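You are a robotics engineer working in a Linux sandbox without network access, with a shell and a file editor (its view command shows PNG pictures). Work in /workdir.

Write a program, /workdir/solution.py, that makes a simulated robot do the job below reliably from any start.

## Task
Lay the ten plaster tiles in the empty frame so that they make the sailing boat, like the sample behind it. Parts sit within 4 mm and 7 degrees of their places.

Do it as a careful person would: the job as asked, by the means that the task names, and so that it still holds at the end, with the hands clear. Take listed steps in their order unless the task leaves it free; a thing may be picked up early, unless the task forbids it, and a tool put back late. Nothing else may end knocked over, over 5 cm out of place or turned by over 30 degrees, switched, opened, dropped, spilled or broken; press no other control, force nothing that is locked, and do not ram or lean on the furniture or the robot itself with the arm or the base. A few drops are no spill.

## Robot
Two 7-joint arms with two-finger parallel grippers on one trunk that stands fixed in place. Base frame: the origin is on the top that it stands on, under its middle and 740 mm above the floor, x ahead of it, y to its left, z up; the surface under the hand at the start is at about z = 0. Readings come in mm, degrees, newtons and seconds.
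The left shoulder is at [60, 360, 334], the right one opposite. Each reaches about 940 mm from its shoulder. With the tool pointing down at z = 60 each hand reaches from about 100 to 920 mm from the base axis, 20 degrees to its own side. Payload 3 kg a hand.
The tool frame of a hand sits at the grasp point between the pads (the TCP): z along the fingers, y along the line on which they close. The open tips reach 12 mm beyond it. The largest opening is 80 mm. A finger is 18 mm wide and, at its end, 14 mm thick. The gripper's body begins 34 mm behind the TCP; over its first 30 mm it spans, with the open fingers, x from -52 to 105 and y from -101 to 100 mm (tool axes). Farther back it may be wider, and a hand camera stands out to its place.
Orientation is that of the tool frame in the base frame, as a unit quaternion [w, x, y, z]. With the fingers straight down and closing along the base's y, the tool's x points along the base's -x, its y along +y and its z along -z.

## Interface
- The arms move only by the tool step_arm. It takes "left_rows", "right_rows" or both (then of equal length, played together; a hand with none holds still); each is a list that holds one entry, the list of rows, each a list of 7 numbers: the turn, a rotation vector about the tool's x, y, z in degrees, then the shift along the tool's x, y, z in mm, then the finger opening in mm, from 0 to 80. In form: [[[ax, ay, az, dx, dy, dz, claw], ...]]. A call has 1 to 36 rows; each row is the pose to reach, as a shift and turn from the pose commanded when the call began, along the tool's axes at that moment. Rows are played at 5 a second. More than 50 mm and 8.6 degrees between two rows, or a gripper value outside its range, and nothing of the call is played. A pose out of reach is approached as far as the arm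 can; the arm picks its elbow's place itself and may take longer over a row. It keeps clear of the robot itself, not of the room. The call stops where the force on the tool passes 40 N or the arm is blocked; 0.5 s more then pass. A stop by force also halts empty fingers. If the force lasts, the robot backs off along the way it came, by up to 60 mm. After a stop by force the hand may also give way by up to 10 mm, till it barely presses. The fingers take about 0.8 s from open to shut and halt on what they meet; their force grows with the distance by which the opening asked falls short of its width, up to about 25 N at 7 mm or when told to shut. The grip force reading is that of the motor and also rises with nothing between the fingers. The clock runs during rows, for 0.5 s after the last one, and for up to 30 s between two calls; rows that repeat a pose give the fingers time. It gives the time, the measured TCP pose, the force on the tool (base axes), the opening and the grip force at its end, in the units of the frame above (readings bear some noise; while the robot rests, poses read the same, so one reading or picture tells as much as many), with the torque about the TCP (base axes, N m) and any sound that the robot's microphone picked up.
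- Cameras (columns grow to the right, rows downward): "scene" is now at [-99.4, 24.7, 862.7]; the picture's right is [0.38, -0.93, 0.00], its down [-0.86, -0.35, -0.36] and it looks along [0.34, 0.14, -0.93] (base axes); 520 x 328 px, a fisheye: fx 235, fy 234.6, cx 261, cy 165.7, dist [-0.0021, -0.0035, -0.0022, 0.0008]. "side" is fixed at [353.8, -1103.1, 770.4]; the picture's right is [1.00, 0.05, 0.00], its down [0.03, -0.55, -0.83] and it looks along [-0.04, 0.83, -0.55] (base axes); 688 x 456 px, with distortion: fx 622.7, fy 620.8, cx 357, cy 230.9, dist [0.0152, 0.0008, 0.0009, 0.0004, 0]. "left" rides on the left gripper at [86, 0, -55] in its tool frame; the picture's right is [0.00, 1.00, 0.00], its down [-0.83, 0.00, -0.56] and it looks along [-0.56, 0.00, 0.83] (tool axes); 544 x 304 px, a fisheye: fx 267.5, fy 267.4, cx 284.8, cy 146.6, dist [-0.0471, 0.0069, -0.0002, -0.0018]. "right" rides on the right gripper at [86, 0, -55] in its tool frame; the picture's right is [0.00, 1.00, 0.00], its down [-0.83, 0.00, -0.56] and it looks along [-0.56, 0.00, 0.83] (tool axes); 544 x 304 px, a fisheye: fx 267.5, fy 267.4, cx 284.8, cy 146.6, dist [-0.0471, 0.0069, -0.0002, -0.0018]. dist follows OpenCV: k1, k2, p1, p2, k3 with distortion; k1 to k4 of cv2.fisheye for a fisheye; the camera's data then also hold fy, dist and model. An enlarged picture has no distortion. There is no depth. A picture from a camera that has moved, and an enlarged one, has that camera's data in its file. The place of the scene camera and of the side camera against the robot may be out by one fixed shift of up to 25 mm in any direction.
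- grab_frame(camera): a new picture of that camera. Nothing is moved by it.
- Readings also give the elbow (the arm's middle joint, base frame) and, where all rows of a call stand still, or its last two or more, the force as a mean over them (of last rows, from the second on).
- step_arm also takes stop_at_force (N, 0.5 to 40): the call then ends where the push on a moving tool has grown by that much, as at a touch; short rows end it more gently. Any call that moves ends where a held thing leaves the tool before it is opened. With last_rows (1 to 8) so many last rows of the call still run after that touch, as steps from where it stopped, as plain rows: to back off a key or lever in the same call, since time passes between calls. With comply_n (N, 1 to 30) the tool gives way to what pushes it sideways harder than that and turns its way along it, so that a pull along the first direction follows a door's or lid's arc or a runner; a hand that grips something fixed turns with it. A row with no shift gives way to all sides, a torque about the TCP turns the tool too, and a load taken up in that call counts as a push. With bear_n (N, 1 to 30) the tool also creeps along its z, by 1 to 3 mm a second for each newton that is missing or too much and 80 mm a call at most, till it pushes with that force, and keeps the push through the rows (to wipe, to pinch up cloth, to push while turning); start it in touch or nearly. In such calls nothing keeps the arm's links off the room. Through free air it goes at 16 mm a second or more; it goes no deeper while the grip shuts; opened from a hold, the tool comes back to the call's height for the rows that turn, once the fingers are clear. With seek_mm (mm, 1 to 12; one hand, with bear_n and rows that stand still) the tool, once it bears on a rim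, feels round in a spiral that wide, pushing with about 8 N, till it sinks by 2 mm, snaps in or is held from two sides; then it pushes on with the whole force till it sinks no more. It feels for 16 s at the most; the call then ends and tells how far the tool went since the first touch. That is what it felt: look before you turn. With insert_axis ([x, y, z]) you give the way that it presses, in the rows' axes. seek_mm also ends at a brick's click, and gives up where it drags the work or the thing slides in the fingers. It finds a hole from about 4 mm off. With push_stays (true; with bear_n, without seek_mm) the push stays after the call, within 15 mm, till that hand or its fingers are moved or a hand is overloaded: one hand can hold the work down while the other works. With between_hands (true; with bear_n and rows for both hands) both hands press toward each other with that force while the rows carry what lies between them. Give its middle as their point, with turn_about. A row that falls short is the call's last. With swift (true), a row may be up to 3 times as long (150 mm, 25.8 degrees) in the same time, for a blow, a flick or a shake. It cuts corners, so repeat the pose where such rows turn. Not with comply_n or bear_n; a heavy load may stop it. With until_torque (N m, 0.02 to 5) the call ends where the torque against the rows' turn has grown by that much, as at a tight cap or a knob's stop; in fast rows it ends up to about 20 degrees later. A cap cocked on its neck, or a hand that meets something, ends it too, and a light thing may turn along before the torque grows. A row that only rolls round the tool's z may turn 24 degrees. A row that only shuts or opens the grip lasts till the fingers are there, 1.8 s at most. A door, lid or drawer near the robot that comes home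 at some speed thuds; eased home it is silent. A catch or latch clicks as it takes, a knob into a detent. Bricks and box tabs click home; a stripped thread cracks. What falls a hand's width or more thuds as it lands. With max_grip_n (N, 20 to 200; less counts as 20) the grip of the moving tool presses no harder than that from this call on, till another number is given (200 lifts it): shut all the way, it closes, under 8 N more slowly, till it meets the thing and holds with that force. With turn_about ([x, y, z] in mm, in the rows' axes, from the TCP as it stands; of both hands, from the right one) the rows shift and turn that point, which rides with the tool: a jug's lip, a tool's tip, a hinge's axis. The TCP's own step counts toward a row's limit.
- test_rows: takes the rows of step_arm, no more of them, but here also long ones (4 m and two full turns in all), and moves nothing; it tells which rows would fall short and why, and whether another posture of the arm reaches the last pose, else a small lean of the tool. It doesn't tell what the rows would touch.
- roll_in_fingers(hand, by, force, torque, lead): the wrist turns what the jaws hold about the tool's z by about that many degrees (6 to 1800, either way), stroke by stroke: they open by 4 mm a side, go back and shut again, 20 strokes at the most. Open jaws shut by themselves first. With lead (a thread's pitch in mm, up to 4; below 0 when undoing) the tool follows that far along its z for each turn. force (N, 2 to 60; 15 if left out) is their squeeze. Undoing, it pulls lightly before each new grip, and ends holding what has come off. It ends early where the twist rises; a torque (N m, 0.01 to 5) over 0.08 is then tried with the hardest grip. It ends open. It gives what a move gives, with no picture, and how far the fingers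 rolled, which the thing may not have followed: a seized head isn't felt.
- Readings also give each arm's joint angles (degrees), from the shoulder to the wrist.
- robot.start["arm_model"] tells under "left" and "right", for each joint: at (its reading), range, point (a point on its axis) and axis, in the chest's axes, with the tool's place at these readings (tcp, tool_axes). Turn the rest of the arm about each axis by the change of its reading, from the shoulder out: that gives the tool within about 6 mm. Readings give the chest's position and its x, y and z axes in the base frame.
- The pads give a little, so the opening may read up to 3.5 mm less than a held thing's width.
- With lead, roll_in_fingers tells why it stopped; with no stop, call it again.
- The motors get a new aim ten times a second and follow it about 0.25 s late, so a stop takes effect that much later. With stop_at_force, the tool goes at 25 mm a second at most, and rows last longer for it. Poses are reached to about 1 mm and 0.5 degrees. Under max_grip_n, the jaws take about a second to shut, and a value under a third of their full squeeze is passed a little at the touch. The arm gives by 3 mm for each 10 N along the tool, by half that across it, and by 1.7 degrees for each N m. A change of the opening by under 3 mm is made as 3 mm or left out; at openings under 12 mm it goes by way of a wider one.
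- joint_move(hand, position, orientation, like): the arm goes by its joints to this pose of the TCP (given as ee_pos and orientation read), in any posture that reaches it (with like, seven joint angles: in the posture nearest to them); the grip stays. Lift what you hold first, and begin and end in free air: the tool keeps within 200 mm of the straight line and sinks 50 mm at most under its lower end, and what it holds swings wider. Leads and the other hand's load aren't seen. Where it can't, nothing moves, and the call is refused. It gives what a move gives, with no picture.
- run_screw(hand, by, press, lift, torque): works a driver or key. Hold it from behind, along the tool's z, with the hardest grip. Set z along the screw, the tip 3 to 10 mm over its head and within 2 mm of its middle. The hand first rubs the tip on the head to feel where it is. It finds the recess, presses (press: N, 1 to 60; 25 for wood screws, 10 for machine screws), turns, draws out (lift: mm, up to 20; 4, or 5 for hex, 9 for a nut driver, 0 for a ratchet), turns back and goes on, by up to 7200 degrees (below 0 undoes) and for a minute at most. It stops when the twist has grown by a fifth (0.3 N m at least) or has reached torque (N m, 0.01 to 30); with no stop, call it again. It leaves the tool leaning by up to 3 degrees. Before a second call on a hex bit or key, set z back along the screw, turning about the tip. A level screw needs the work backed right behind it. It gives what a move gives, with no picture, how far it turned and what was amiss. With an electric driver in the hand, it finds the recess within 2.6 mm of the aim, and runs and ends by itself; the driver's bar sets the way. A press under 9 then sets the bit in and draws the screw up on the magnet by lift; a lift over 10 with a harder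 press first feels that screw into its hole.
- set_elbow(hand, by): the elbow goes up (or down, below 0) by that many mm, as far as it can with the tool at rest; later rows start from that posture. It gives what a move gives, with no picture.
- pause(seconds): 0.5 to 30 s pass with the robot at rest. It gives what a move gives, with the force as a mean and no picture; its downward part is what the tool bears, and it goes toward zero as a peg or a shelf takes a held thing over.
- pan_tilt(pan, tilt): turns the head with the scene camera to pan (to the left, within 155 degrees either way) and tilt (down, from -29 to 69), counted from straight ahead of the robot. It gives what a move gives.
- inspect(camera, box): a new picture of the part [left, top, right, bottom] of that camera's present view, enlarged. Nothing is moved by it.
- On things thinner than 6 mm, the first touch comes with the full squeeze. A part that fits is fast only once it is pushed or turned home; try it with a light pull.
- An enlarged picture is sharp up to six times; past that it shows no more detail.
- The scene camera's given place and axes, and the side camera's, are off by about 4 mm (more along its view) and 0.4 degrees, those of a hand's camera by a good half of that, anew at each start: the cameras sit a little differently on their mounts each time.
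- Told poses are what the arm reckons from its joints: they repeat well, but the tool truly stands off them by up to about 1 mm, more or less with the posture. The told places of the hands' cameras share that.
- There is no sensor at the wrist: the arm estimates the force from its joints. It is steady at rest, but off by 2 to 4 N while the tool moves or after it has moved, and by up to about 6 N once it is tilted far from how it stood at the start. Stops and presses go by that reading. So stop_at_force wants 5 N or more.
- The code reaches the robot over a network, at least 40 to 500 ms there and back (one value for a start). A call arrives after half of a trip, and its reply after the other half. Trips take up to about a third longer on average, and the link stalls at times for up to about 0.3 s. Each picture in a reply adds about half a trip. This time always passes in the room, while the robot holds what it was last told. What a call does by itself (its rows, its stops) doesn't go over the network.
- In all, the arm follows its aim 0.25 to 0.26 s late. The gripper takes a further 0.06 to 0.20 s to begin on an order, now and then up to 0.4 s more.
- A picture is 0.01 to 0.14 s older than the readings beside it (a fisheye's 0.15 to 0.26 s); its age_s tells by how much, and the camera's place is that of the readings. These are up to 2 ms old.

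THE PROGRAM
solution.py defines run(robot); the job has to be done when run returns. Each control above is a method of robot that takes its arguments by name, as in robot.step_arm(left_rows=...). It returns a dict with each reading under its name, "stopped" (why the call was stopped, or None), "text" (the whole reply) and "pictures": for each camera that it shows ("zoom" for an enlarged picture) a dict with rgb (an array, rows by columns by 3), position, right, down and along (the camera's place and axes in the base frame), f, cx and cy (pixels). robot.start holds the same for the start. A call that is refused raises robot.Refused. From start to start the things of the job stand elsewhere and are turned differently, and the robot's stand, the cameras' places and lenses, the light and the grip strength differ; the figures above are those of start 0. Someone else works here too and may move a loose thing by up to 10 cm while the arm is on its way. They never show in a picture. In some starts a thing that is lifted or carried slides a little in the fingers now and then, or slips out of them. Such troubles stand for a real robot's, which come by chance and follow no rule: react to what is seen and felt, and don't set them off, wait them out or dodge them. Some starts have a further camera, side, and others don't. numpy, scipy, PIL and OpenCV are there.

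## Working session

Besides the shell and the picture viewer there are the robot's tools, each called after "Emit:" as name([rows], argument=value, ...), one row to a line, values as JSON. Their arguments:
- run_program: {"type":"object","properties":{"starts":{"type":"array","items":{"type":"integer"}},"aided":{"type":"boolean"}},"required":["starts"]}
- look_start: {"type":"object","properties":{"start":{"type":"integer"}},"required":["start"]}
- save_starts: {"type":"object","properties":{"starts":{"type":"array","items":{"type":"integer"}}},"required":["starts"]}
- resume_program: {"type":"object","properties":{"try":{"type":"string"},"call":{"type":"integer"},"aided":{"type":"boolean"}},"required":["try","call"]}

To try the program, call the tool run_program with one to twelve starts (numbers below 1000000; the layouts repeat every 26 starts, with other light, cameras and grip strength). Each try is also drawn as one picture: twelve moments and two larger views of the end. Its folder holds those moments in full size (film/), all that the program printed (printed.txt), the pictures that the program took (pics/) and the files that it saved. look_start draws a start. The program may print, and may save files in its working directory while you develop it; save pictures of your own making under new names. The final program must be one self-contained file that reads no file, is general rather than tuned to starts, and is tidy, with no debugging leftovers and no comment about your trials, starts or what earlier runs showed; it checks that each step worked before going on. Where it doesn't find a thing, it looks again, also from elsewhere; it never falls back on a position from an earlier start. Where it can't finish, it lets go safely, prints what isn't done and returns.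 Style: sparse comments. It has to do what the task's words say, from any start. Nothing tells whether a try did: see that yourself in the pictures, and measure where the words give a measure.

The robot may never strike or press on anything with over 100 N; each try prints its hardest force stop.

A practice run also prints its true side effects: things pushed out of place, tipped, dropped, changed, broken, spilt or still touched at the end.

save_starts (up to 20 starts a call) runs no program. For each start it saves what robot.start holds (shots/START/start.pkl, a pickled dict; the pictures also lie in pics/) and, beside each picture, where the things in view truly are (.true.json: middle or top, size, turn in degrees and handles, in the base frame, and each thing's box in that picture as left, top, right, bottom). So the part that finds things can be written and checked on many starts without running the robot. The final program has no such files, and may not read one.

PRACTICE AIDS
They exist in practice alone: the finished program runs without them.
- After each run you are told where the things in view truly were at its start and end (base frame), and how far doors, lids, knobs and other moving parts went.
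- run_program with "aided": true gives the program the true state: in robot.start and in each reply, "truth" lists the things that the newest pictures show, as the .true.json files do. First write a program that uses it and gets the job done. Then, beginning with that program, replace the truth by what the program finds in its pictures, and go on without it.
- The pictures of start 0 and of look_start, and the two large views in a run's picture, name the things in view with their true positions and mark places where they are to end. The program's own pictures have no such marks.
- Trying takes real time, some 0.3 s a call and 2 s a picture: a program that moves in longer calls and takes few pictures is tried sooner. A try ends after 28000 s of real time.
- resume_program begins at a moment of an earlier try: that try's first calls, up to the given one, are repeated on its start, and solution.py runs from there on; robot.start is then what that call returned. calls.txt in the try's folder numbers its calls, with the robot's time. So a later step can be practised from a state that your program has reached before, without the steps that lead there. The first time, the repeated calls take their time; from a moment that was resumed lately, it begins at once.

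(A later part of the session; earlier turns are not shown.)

View /workdir/v.png

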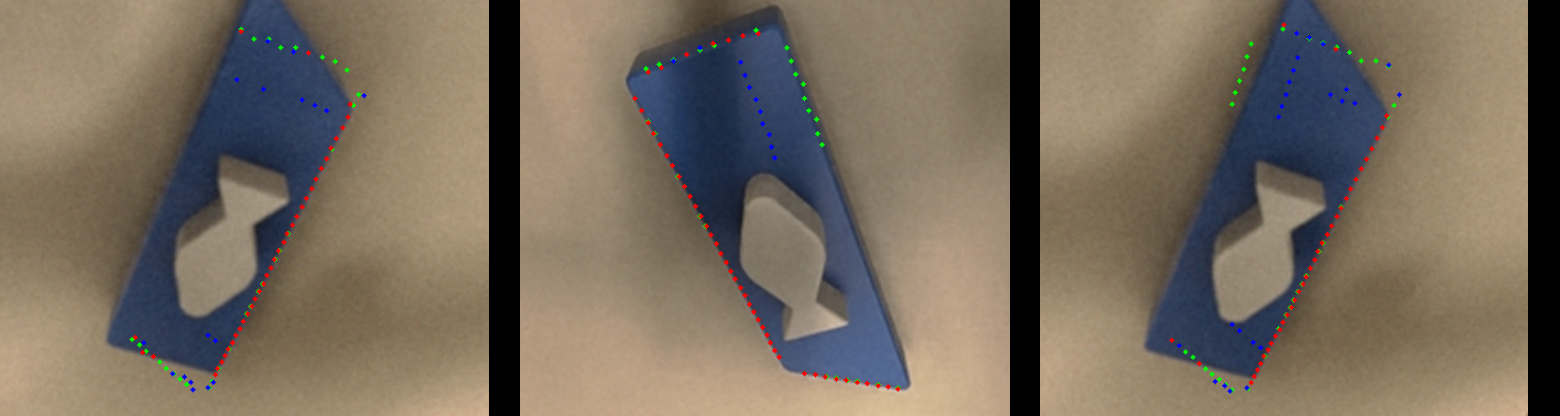

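```bash
cd /workdir; cat src/p0_parts.py; cat src/p1_vision.py
```

```text
"""Lay the ten tiles of the sailing-boat mosaic in the empty frame (mm, degrees, base frame)."""
from collections import Counter
from functools import lru_cache
from itertools import cycle, product

import cv2
import numpy as np
from scipy.ndimage import gaussian_filter1d
from scipy.optimize import least_squares
from scipy.sparse import csr_matrix
from scipy.sparse.csgraph import dijkstra
from scipy.spatial.distance import cdist
from scipy.spatial.transform import Rotation


# ---------------------------------------------------------------- poses and polygons

def rot(axis, deg):
    a = np.radians(np.asarray(deg, float))
    R = np.zeros(a.shape + (3, 3))
    i, j = (axis + 1) % 3, (axis + 2) % 3
    R[..., axis, axis] = 1
    R[..., i, i] = R[..., j, j] = np.cos(a)
    R[..., j, i] = np.sin(a)
    R[..., i, j] = -np.sin(a)
    return R


def pose(p=(0, 0, 0), R=np.eye(3)):
    T = np.eye(4)
    T[:3, :3], T[:3, 3] = R, p
    return T


def flat(x, y, yaw, z=0.0):
    return pose((x, y, z), rot(2, yaw))


def twist(v):
    return pose(v[:3], Rotation.from_rotvec(v[3:], degrees=True).as_matrix())


def untwist(T):
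    return np.r_[T[:3, 3], Rotation.from_matrix(T[:3, :3]).as_rotvec(degrees=True)]


def offset(A, B):
    """Distance and angle between two poses."""
    v = untwist(np.linalg.inv(A) @ B)
    return np.linalg.norm(v[:3]), np.linalg.norm(v[3:])


def carry(T, P):
    return np.asarray(P, float) @ T[:3, :3].T + T[:3, 3]


def level(T, z=0.0):
    return flat(*T[:2, 3], yaw_of(T), z)


def raised(T, dz):
    return pose((0, 0, dz)) @ T


def yaw_of(T):
    return np.degrees(np.arctan2(T[1, 0], T[0, 0]))


def tilt_of(T):
    return np.degrees(np.arccos(min(1.0, abs(T[2, 2]))))


def wrap(deg):
    return (np.asarray(deg) + 180) % 360 - 180


def unit(v):
    return v / np.maximum(np.linalg.norm(v, axis=-1, keepdims=True), 1e-9)


def at_height(xy, z):
    return np.c_[xy, np.full(len(xy), float(z))]


def rect(half_x, half_y):
    return np.array([(-1, -1), (1, -1), (1, 1), (-1, 1)]) * np.array([half_x, half_y], float)


def normals(poly):
    return unit(np.roll(poly, -1, 0) - poly)[:, ::-1] * (1, -1)


def grown(poly, by):
    n = normals(poly)
    m = np.roll(n, 1, 0)
    return poly + by * (n + m) / (1 + (n * m).sum(1))[:, None]


def hull(points):
    return cv2.convexHull(np.float32(points))[:, 0].astype(float)


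def outside(poly, xy):
    """How far points lie outside a convex polygon (below zero inside)."""
    n = normals(poly)
    return (np.asarray(xy)[..., :2] @ n.T - (n * poly).sum(1)).max(-1)


def gap_between(a, b, shift=(0, 0)):
    """Clearance of two convex polygons (below zero where they overlap), the first one shifted."""
    n = np.vstack([normals(b), -normals(a)])
    return ((a @ n.T).min(0) - (b @ n.T).max(0) + np.asarray(shift) @ n.T).max(-1)


def outline_at(T, poly):
    return carry(T, at_height(poly, 0))[:, :2]


def along_outline(poly, step, trim):
    """Points spread along the sides, with the sides' outward normals."""
    points, outs = [], []
    for a, b, n in zip(poly, np.roll(poly, -1, 0), normals(poly)):
        length = np.linalg.norm(b - a)
        t = np.linspace(trim, length - trim, max(2, int((length - 2 * trim) / step) + 1)) / length
        points.append(a + t[:, None] * (b - a))
        outs.append(np.tile(n, (len(t), 1)))
    return np.vstack(points), np.vstack(outs)


def grid(poly, step):
    lo, hi = poly.min(0), poly.max(0)
    return np.array(list(product(np.arange(lo[0], hi[0], step), np.arange(lo[1], hi[1], step))))


# A solid is a convex prism: pose, outline, and its two ends along z. ACROSS lays that z along x.
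ACROSS = pose(R=np.eye(3)[:, [1, 2, 0]])


def distance_to(solid, P):
    T, poly, low, high = solid
    local = (P - T[:3, 3]) @ T[:3, :3]
    a, b = outside(poly, local), np.maximum(low - local[..., 2], local[..., 2] - high)
    return np.where((a > 0) & (b > 0), np.hypot(a, b), np.maximum(a, b))


# ---------------------------------------------------------------- the parts

SLAB, RELIEF, JOINT = 14.0, 24.0, 1.06
CHAMFER, FOOT, TAPER = 0.65, 0.6, 0.6
FLOOR, RIM = 14.0, 24.0
FRAME_OUT, FRAME_IN = rect(101, 80), rect(84.6, 63.6)
CLOUD = np.array([(-19.6, -2.3), (-18.2, -7.7), (-12.5, -10.3), (13.5, -10.3), (17.8, -7.5), (19.6, -2.8),
                  (15.7, 3.5), (7.8, 7.7), (-2.3, 10.3), (-9.3, 8.8), (-18.3, 1.5)])
FISH = np.array([(17.7, 0), (16.4, 2.9), (4.8, 8.3), (0.2, 7.9), (-8.8, 3.1), (-17.3, 7), (-17.3, -7),
                 (-8.8, -3.1), (0.2, -7.9), (4.8, -8.3), (16.4, -2.9)])
HEART = np.array([(0, -11), (10.8, 1), (11.6, 6), (8.7, 10), (4, 10.8), (0, 8.3), (-4, 10.8), (-8.7, 10),
                  (-11.6, 6), (-10.8, 1)])
SHELL = np.array([(-1.3, -8.4), (1.3, -8.4), (9, 0.5), (8.6, 3.8), (3.8, 8.7), (-3.8, 8.7), (-8.6, 3.8), (-9, 0.5)])
CABIN = np.array([(-20.5, 0), (-18.5, -5.2), (-13, -7.5), (13, -7.5), (18.5, -5.2), (20.5, 0), (18.5, 5.2),
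                  (13, 7.5), (-13, 7.5), (-18.5, 5.2)])


def rosette(corners, outer, inner):
    a = np.radians(90 + np.arange(2 * corners) * 180 / corners)
    return np.c_[np.cos(a), np.sin(a)] * np.tile([outer, inner], corners)[:, None]


class Tile:
    """A slab with a relief on top; its origin is under the middle of the relief."""

    def __init__(self, name, colour, cell, relief_colour, relief, middle):
        self.name, self.colour, self.relief_colour = name, colour, relief_colour
        self.outline = grown(np.array(cell, float), -JOINT / 2) - middle
        self.relief, self.knob = relief, hull(relief)
        self.home = pose((*middle, FLOOR))
        self.size = np.linalg.norm(self.outline, axis=1).max()
        self.rims = [(self.outline, SLAB)]

        inner = grid(self.outline, 5.0)
        self.face = inner[(outside(self.outline, inner) < -1.5) & (outside(self.knob, inner) > 2)]
        self.top = np.array([p for p in grid(relief, 3.0) if cv2.pointPolygonTest(np.float32(relief), tuple(p), True) > 1.2])
        self.edge, self.out = along_outline(self.outline, 5, 2)

    def marks(self, lean):
        """Points that must (or must not) show a colour to an eye that is lean aside for each mm up."""
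        z = np.where(self.out @ lean > 0, 1, SLAB)
        face = np.vstack([self.face, self.edge - 1.5 * self.out])
        face = face[(outside(self.knob, face + 5 * lean) > 1) & (outside(self.knob, face + 10 * lean) > 1)]
        foot = np.c_[self.edge - 1.5 * self.out, z][z < SLAB]
        return [(np.vstack([at_height(face, SLAB), foot]), self.colour, True),
                (at_height(self.top, RELIEF), self.relief_colour.replace('white', 'pale'), True),
                (np.c_[self.edge + 2.5 * self.out, z], self.colour, False)]

    def settled(self, T, z):
        """A measured pose laid level on a ground at height z, or None if it does not lie there."""
        if np.abs(carry(T, at_height(self.outline, SLAB))[:, 2] - SLAB - z).max() < 3.2:
            return level(T @ pose((0, 0, SLAB)), z)

    def solids(self, T):
        return [(T, self.outline, 0, SLAB), (T, self.knob, SLAB, RELIEF)]


def boat():
    def sea(x):
        return x, -35 + x * 3 / 84

    def deck(x):
        return x, -7.65 + x * 2.5 / 84

    top, fold = (8, 63), (-24, 26.85)
    return [
        Tile('orange-fish sea tile', 'navy', [sea(-84), (-84, -63), (-14, -63), sea(4)], 'orange', FISH * 0.89, (-44.1, -49.2)),
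        Tile('white-fish sea tile', 'navy', [sea(4), (-14, -63), (84, -63), sea(84)], 'white', FISH, (39.6, -48.6)),
        Tile('shell wave tile', 'green', [deck(-84), sea(-84), sea(-36), deck(-56)], 'white', SHELL, (-64.8, -24.3)),
        Tile('star wave tile', 'green', [deck(58), sea(36), sea(84), deck(84)], 'peach', rosette(5, 10.2, 5.9), (65.1, -20.6)),
        Tile('hull tile', 'red', [deck(-56), sea(-36), sea(36), deck(58)], 'white', CABIN, (0.5, -20.4)),
        Tile('small-cloud sky tile', 'sky', [(-84, 31), deck(-84), deck(-56), fold], 'white', CLOUD * 0.787, (-61.4, 12.8)),
        Tile('large-cloud sky tile', 'sky', [(-84, 63), (-84, 31), fold, top], 'white', CLOUD, (-44.7, 48.0)),
        Tile('sun sky tile', 'sky', [top, deck(58), deck(84), (84, 63)], 'yellow', rosette(8, 13.9, 13.9), (56.5, 34.1)),
        Tile('heart sail tile', 'white', [top, deck(-56), deck(8)], 'red', HEART, (-11.2, 11.5)),
        Tile('flower sail tile', 'yellow', [top, deck(8), deck(58)], 'white', rosette(6, 10.1, 8.2), (25.2, 10.3))]


TILES = boat()


class Frame:
    size = 129.0
    rims = [(FRAME_OUT, RIM), (FRAME_IN[::-1], RIM)]
    on = np.vstack([along_outline(grown(FRAME_IN, by), step, 0)[0] for by, step in ((2.5, 20), (8, 10), (13.5, 20))])
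    beside = along_outline(grown(FRAME_OUT, 4), 12, 0)

    @staticmethod
    def marks(lean):
        xy, out = Frame.beside
        return [(at_height(Frame.on, RIM), 'wood', True), (np.c_[xy, np.where(out @ lean > 0, 0, RIM)], 'wood', False)]


class Sample:
    size = 100.0
    plaque = pose((0, -6, 105), rot(0, 60))
    profile = np.array([(-68, 0), (66, 0), (66, 15), (38, 175), (16, 186), (-9, 175), (-68, 74)], float)

    @staticmethod
    def marks(_):
        return [(np.vstack([carry(Sample.plaque @ tile.home, at_height(tile.face[::2], SLAB))
                            for tile in TILES if tile.colour == colour]), colour, True)
                for colour in ('sky', 'navy', 'red', 'yellow', 'green')]

    @staticmethod
    def solid(T):
        return T @ ACROSS, Sample.profile, -101, 101




# ---------------------------------------------------------------- pictures

class View:
    """One picture with its camera; fix corrects the camera's told pose, and blind holds what is in its way."""

    def __init__(self, picture, fix=np.eye(4), blind=()):
        self.rgb, self.blind = np.float32(picture['rgb']), list(blind)
        u, _, w = np.linalg.svd(np.array([picture[k] for k in ('right', 'down', 'along')], float).T)
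        self.told = pose(picture['position'], u @ w)
        self.T = self.told @ fix
        self.f = np.array([picture['f'], picture.get('fy', picture['f'])])
        self.centre = np.array([picture['cx'], picture['cy']])
        self.model, self.k = picture.get('model'), picture.get('dist')

    @property
    def eye(self):
        return self.T[:3, 3]

    def move(self, T):
        self.T, self.blind = T @ self.T, [(T @ at, *shape) for at, *shape in self.blind]

    def project(self, P):
        X = (np.asarray(P, float) - self.eye) @ self.T[:3, :3]
        xy, z, k = X[..., :2], X[..., 2:], self.k
        if self.model == 'fisheye':
            r = np.maximum(np.linalg.norm(xy, axis=-1, keepdims=True), 1e-9)
            a = np.minimum(np.arctan2(r, z), 1.45)
            xy = xy / r * a * (1 + k[0] * a ** 2 + k[1] * a ** 4 + k[2] * a ** 6 + k[3] * a ** 8)
        else:
            xy = xy / np.maximum(z, 1e-3)
            if k is not None:
                r2 = (xy ** 2).sum(-1, keepdims=True)
                xy = xy * (1 + k[0] * r2 + k[1] * r2 ** 2)
        return self.centre + self.f * xy

    def shows(self, P, border=2):
        uv = self.project(P)
        return ((uv > border) & (uv < np.array(self.rgb.shape[1::-1]) - 1 - border)).all(-1)

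    def colours(self, P):
        uv = np.float32(self.project(P))
        return cv2.remap(self.rgb, uv[..., 0], uv[..., 1], cv2.INTER_LINEAR, borderMode=cv2.BORDER_REPLICATE)


def hidden(eye, P, solids):
    """Which points have one of the convex prisms between them and the eye."""
    out = np.zeros(len(P), bool)
    for T, poly, low, high in solids:
        back = np.linalg.inv(T)
        a, b, side = carry(back, eye), carry(back, P), normals(poly)
        n = np.vstack([at_height(side, 0), (0, 0, 1), (0, 0, -1)])
        room = np.r_[(side * poly).sum(1), high, -low] - n @ a
        rate = (b - a) @ n.T
        rate[np.abs(rate) < 1e-9] = 1e-9
        t = room / rate
        enter, leave = np.where(rate < 0, t, 0).max(1), np.where(rate > 0, t, 1).min(1)
        out |= (enter < leave) & (enter < 0.995)
    return out


# Colours against the table top: red less green, blue less green, their spread, log brightness, its spread.
PALETTE = {'table': (0, 0, 0.045, -0.05, 0.3), 'wood': (0.2, -0.07, 0.075, -0.4, 0.3),
           'dark wood': (0.27, -0.22, 0.07, -0.7, 0.3),
           'white': (-0.06, 0.09, 0.06, 0.3, 0.3), 'peach': (0.22, -0.11, 0.08, 0.1, 0.3),
           'red': (0.64, 0.06, 0.16, -0.4, 0.5), 'navy': (-0.28, 0.66, 0.15, -0.5, 0.45),
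           'sky': (-0.26, 0.35, 0.1, 0, 0.4), 'green': (-0.55, 0.17, 0.15, -0.4, 0.5),
           'yellow': (0.19, -0.58, 0.14, -0.1, 0.4), 'orange': (0.44, -0.4, 0.12, -0.1, 0.4)}


def tint(rgb, ground):
    c = (rgb + 2) / (ground + 2)
    mean = c.mean(-1)
    return (c[..., 0] - c[..., 1]) / mean, (c[..., 2] - c[..., 1]) / mean, np.log(mean)


def classify(rgb, ground):
    u, v, light = tint(rgb, ground)
    odds = {name: np.exp(-((u - a) ** 2 + (v - b) ** 2) / (2 * s * s) - (light - c) ** 2 / (2 * t * t))
            for name, (a, b, s, c, t) in PALETTE.items()}
    total = sum(odds.values()) + 0.01
    # In shade, white looks like the table and peach like wood.
    odds['wood'] += odds.pop('dark wood')
    odds['pale'] = odds['white'] + 0.5 * odds['table'] + 0.2 * odds['wood']
    odds['white'] += 0.2 * odds['table']
    odds['peach'] += 0.5 * odds['wood']
    return {name: np.float32(p / total) for name, p in odds.items()}


class Chart:
    """A view laid flat on the plane of the slab tops, with each colour's likelihood."""

    def __init__(self, view, low, high, cell, blind=(), height=SLAB):
        self.view, self.low, self.cell, self.height = view, np.array(low, float), cell, height
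        x, y = np.meshgrid(*(np.arange(a, b, cell) for a, b in zip(low, high)), indexing='ij')
        P = np.dstack([x, y, np.full_like(x, height)])
        self.rgb = cv2.GaussianBlur(view.colours(P), (0, 0), 0.7)
        self.seen, blind = view.shows(P), [*blind, *view.blind]
        if blind:
            coarse = P[::3, ::3]
            shade = hidden(view.eye, coarse.reshape(-1, 3), blind).reshape(coarse.shape[:2])
            self.seen &= ~np.kron(shade, np.ones((3, 3), bool))[:len(x), :x.shape[1]]
        self.ground = self.table_colour()
        self.maps = {name: p * self.seen for name, p in classify(self.rgb, self.ground).items()}

    def table_colour(self):
        small, seen = self.rgb[::4, ::4], self.seen[::4, ::4]
        if seen.sum() < 20:
            return np.full_like(self.rgb, 128)
        u, v, light = tint(small, np.ones(3))
        beige = seen & (u > -0.05) & (u < 0.3) & (v < 0.02) & (v > -0.4) & (light > np.median(light[seen]) - 0.35)
        usual = ground = np.median(small[beige if beige.sum() > 20 else seen], 0)
        for _ in range(2):
            u, v, light = tint(small, ground)
            w = np.float32(seen * np.exp(-(u * u + v * v) / (2 * 0.045 ** 2) - light ** 2 / (2 * 0.4 ** 2)))[..., None]
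            total = cv2.GaussianBlur(np.dstack([small * w, w]), (0, 0), 7 / self.cell)
            ground = (total[..., :3] + 0.01 * usual) / (total[..., 3:] + 0.01)
        return cv2.resize(np.float32(ground), self.rgb.shape[1::-1])

    def cells(self, P):
        eye = self.view.eye
        xy = eye[:2] + (P[..., :2] - eye[:2]) * (eye[2] - self.height) / (eye[2] - P[..., 2:])
        ij = np.rint((xy - self.low) / self.cell).astype(int)
        return tuple(np.clip(ij[..., k], 0, self.seen.shape[k] - 1) for k in (0, 1))

    def place(self, i, j, z):
        eye = self.view.eye
        return eye[:2] + (self.low + self.cell * np.array([i, j]) - eye[:2]) * (eye[2] - z) / (eye[2] - self.height)

    def agreement(self, thing, poses):
        """How well the colours bear out each of some poses that lie close together."""
        eye, score = carry(np.linalg.inv(poses[len(poses) // 2]), self.view.eye), 1.0
        for points, colour, wanted in thing.marks(eye[:2] / max(10, eye[2] - SLAB)):
            ij = self.cells(points @ np.swapaxes(poses[:, :3, :3], 1, 2) + poses[:, None, :3, 3])
            share = self.maps[colour][ij].sum(-1) / np.maximum(self.seen[ij].sum(-1), 0.6 * max(1, len(points)))
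            score = score * (share if wanted else (1 - share) ** 2)
        return score

    def scores(self, thing, xy, z, yaws, reach, step):
        """For each turn, the best match on a grid of places: score, xy, yaw."""
        shifts = np.arange(-reach, reach + 0.01, step)
        places = np.array(list(product(shifts, shifts))) + xy
        for yaw in yaws:
            poses = np.tile(flat(0, 0, yaw, z), (len(places), 1, 1))
            poses[:, :2, 3] = places
            score = self.agreement(thing, poses)
            yield score.max(), places[score.argmax()], yaw

    def match(self, thing, xy, yaw=0.0, reach=9, swing=180, z=0.0):
        """The best few poses by colour, each with its score."""
        step, turn = max(3.0, reach / 6), min(10, 600 / thing.size)
        rough = self.scores(thing, xy, z, yaw + np.arange(-swing, swing + 0.01, turn), reach, step)
        rough, found = sorted(rough, key=lambda m: -m[0]), []
        for score, xy, yaw in rough:
            if len(found) < 3 and score > 0.6 * rough[0][0] and all(abs(wrap(yaw - yaw_of(T))) > 25 for _, T in found):
                fine = self.scores(thing, xy, z, yaw + np.linspace(-turn, turn, 7), step, step / 3)
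                score, xy, yaw = max(fine, key=lambda m: m[0])
                found.append((score, flat(*xy, yaw, z)))
        return found

    def blur(self, colour, mm):
        return cv2.GaussianBlur(self.maps[colour], (0, 0), mm / self.cell)

    def peaks(self, heat, count, apart, floor):
        for _ in range(count):
            i, j = np.unravel_index(heat.argmax(), heat.shape)
            if heat[i, j] < floor:
                return
            cv2.circle(heat, (int(j), int(i)), int(apart / self.cell), 0, -1)
            yield i, j

    def tile_guesses(self, tile, z=0.0):
        heat = self.blur(tile.relief_colour, 4) * self.blur(tile.colour, 11) * (1 - self.blur('table', 4))
        return [m for i, j in self.peaks(heat, 4, 22, 0.02) for m in self.match(tile, self.place(i, j, z + RELIEF), z=z)]

    def frame_guesses(self):
        a = np.hypot(*np.ogrid[-110:110:self.cell, -110:110:self.cell])
        ring = np.float32((a > 64) & (a < 110))
        heat = cv2.filter2D(self.maps['wood'], -1, ring / ring.sum(), borderType=cv2.BORDER_CONSTANT)
        return [m for i, j in self.peaks(heat, 3, 70, 0.1) for m in self.match(Frame, self.place(i, j, RIM), 0, 24, 90)]

    def sample_guesses(self):
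        heat = (self.blur('sky', 40) * self.blur('navy', 50) * self.blur('red', 35) * self.blur('yellow', 35)) ** 0.25
        return [m for i, j in self.peaks(heat, 3, 90, 0.01) for m in self.match(Sample, self.place(i, j, 115), -90, 48, 60)]


def edge_rays(view, thing, T, reach, blind, aloft):
    """Where the picture shows the thing's edges: model points, their directions, and the rays to what is seen."""
    found, eye = [], carry(np.linalg.inv(T), view.eye)
    for poly, z in thing.rims:
        xy, out = along_outline(poly, max(1.5 if aloft else 2.5, thing.size / 25), 3 if aloft else 4.5)
        lean = ((eye[:2] - xy) * out).sum(1) / (eye[2] - z)
        X, N = at_height(xy, z - CHAMFER), at_height(out, 0)
        X[lean < -1] += CHAMFER * ((0, 0, 1) - N[lean < -1])
        found.append((X, N, lean, lean > 0.03))
        if aloft:
            near = lean > 0.03
            found.append((at_height(xy[near] - TAPER * out[near], FOOT), N[near], lean[near], np.zeros(near.sum(), bool)))
    X, N, lean, facing = (np.concatenate(part) for part in zip(*found))
    P, out, run = carry(T, X), N @ T[:3, :3].T, np.cross((0, 0, 1), N) @ T[:3, :3].T
    uv = view.project(P)
    along, across = view.project(P + run) - uv, view.project(P + out) - uv
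    scale = np.abs(along[:, 0] * across[:, 1] - along[:, 1] * across[:, 0]) / np.maximum(np.linalg.norm(along, axis=1), 1e-6)
    keep = view.shows(P, 5) & (scale > 0.3)
    for side in (-1, 1):
        keep &= ~hidden(view.eye, P + side * (0.6 + reach / 2) * out, blind)
    # A side face that is only a few pixels wide blurs into the edge.
    keep &= ~facing | (lean * 11 * scale > 3) & (lean > 0.27 * aloft)
    if keep.sum() < 4:
        return None
    X, N, P, out, run, scale, facing = (a[keep] for a in (X, N, P, out, run, scale, facing))

    step = np.maximum(0.5 / scale, max(reach / 40, 0.1 * aloft))
    k = np.arange(-48, 49)
    line = P[:, None] + (step[:, None] * k)[..., None] * out[:, None]
    profile = np.mean([view.colours(line + t * run[:, None]) for t in np.linspace(-1.2, 1.2, 7)], 0)
    light = profile.mean(-1) + 8
    falls = -gaussian_filter1d(np.log(light), 1.7, axis=1, order=1)
    hue = np.linalg.norm(gaussian_filter1d(profile / light[..., None], 1.7, axis=1, order=1), axis=-1)
    # In the hand's shade a top may be darker than the side; the step then lies above the chamfer.
    power = np.where(facing[:, None], np.abs(falls) if aloft else falls, np.hypot(hue, 0.3 * falls))
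    span = np.maximum(reach / step, 4)[:, None] + (facing * aloft * 2 * CHAMFER / step)[:, None]
    peak = (power >= np.roll(power, 1, 1)) & (power > np.roll(power, -1, 1)) & (np.abs(k) <= span)
    rank = np.where(peak, power * np.exp(-0.5 * (k / span) ** 2), 0)
    if isinstance(thing, Tile) and not aloft:
        rank[falls < 0] *= 0.4  # Beyond a dark joint, the light rises again at the neighbour.
    i, rows = np.clip(rank.argmax(1), 1, len(k) - 2), np.arange(len(P))
    a, b, c = (power[rows, i + d] for d in (-1, 0, 1))
    offset = (k[i] + np.clip(0.5 * (a - c) / np.minimum(a - 2 * b + c, -1e-9), -1, 1)) * step
    X = X + (facing & (falls[rows, i] < 0))[:, None] * CHAMFER * ((0, 0, 1) - N)
    rays = unit(P + offset[:, None] * out - view.eye)
    noise = np.hypot(0.15 if aloft else 0.1, 0.25 / scale)
    return X, np.cross((0, 0, 1), N), rays, np.tile(view.eye, (len(X), 1)), noise, (rank.max(1) > 0) & (b > 0.004)


def fit(views, thing, T0, spread, reaches=(3, 1.5, 0.8), blind=(), pinch=None):
    """Pose from the edges, near T0 by the given spreads: pose, share of edges that agree, its uncertainty.

    For a thing in the fingers, pinch tells where on it they are; the spreads then count from there.
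    """
    x, spread, aloft = np.zeros(6), np.array(spread, float), pinch is not None
    share, doubt, axes = 0.0, spread, pinch if aloft else np.eye(4)

    def placed(x):
        return T0 @ axes @ twist(x) @ np.linalg.inv(axes)

    for reach in reaches:
        T = placed(x)
        own = [(T, thing.knob, SLAB, RELIEF)] if isinstance(thing, Tile) else []
        parts = [edge_rays(view, thing, T, reach, [*blind, *own, *view.blind], aloft) for view in views]
        parts = [part for part in parts if part]
        if not parts:
            return T0, 0.0, spread
        X, D, rays, eyes, noise, good = (np.concatenate(part) for part in zip(*parts))

        def misses(x):
            T = placed(x)
            sight = carry(T, X) - eyes
            return (unit(np.cross(sight, D @ T[:3, :3].T)) * rays).sum(1) * np.linalg.norm(sight, axis=1)

        for width in (1.0, 0.6, 0.35, 0.25):
            r = misses(x)
            J = np.stack([(misses(x + 1e-3 * e) - r) / 1e-3 for e in np.eye(6)], 1)
            w = good / (1 + (r / np.maximum(width * reach, noise)) ** 2) ** 2 / (3 * noise) ** 2
            H = J.T @ (J * w[:, None]) + np.diag(spread ** -2)
            x -= np.linalg.solve(H, J.T @ (w * r) + x / spread ** 2)
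        share = np.mean(good & (np.abs(misses(x)) < 2.2 * noise))
        doubt = np.sqrt(np.diag(np.linalg.inv(H)))
    return placed(x), share, doubt


def best_fit(views, thing, guesses, spread, reaches, blind=()):
    """The guess whose colours and edges agree best with the pictures: quality, pose."""
    best = 0.0, None
    for score, T in sorted(guesses, key=lambda m: -m[0])[:6]:
        if score ** 0.5 > best[0]:
            T, share, _ = fit(views, thing, T, spread, reaches, blind)
            best = max(best, (score ** 0.5 * share, T), key=lambda m: m[0])
    return best


def tumble(charts, tile, T):
    """Raise and tip a guess until its colours fit the views from all sides: score, pose."""
    random, score = np.random.default_rng(0), 0.0
    for size in np.geomspace(1, 0.08, 14):
        poses = np.array([T] + [T @ twist(v) for v in random.normal(size=(200, 6)) * size * (5, 5, 6, 12, 12, 10)])
        scores = np.prod([chart.agreement(tile, poses) for chart in charts], 0) * (poses[:, 2, 3] > -2)
        score, T = scores.max() ** (1 / len(charts)), poses[scores.argmax()]
    return score, T
```

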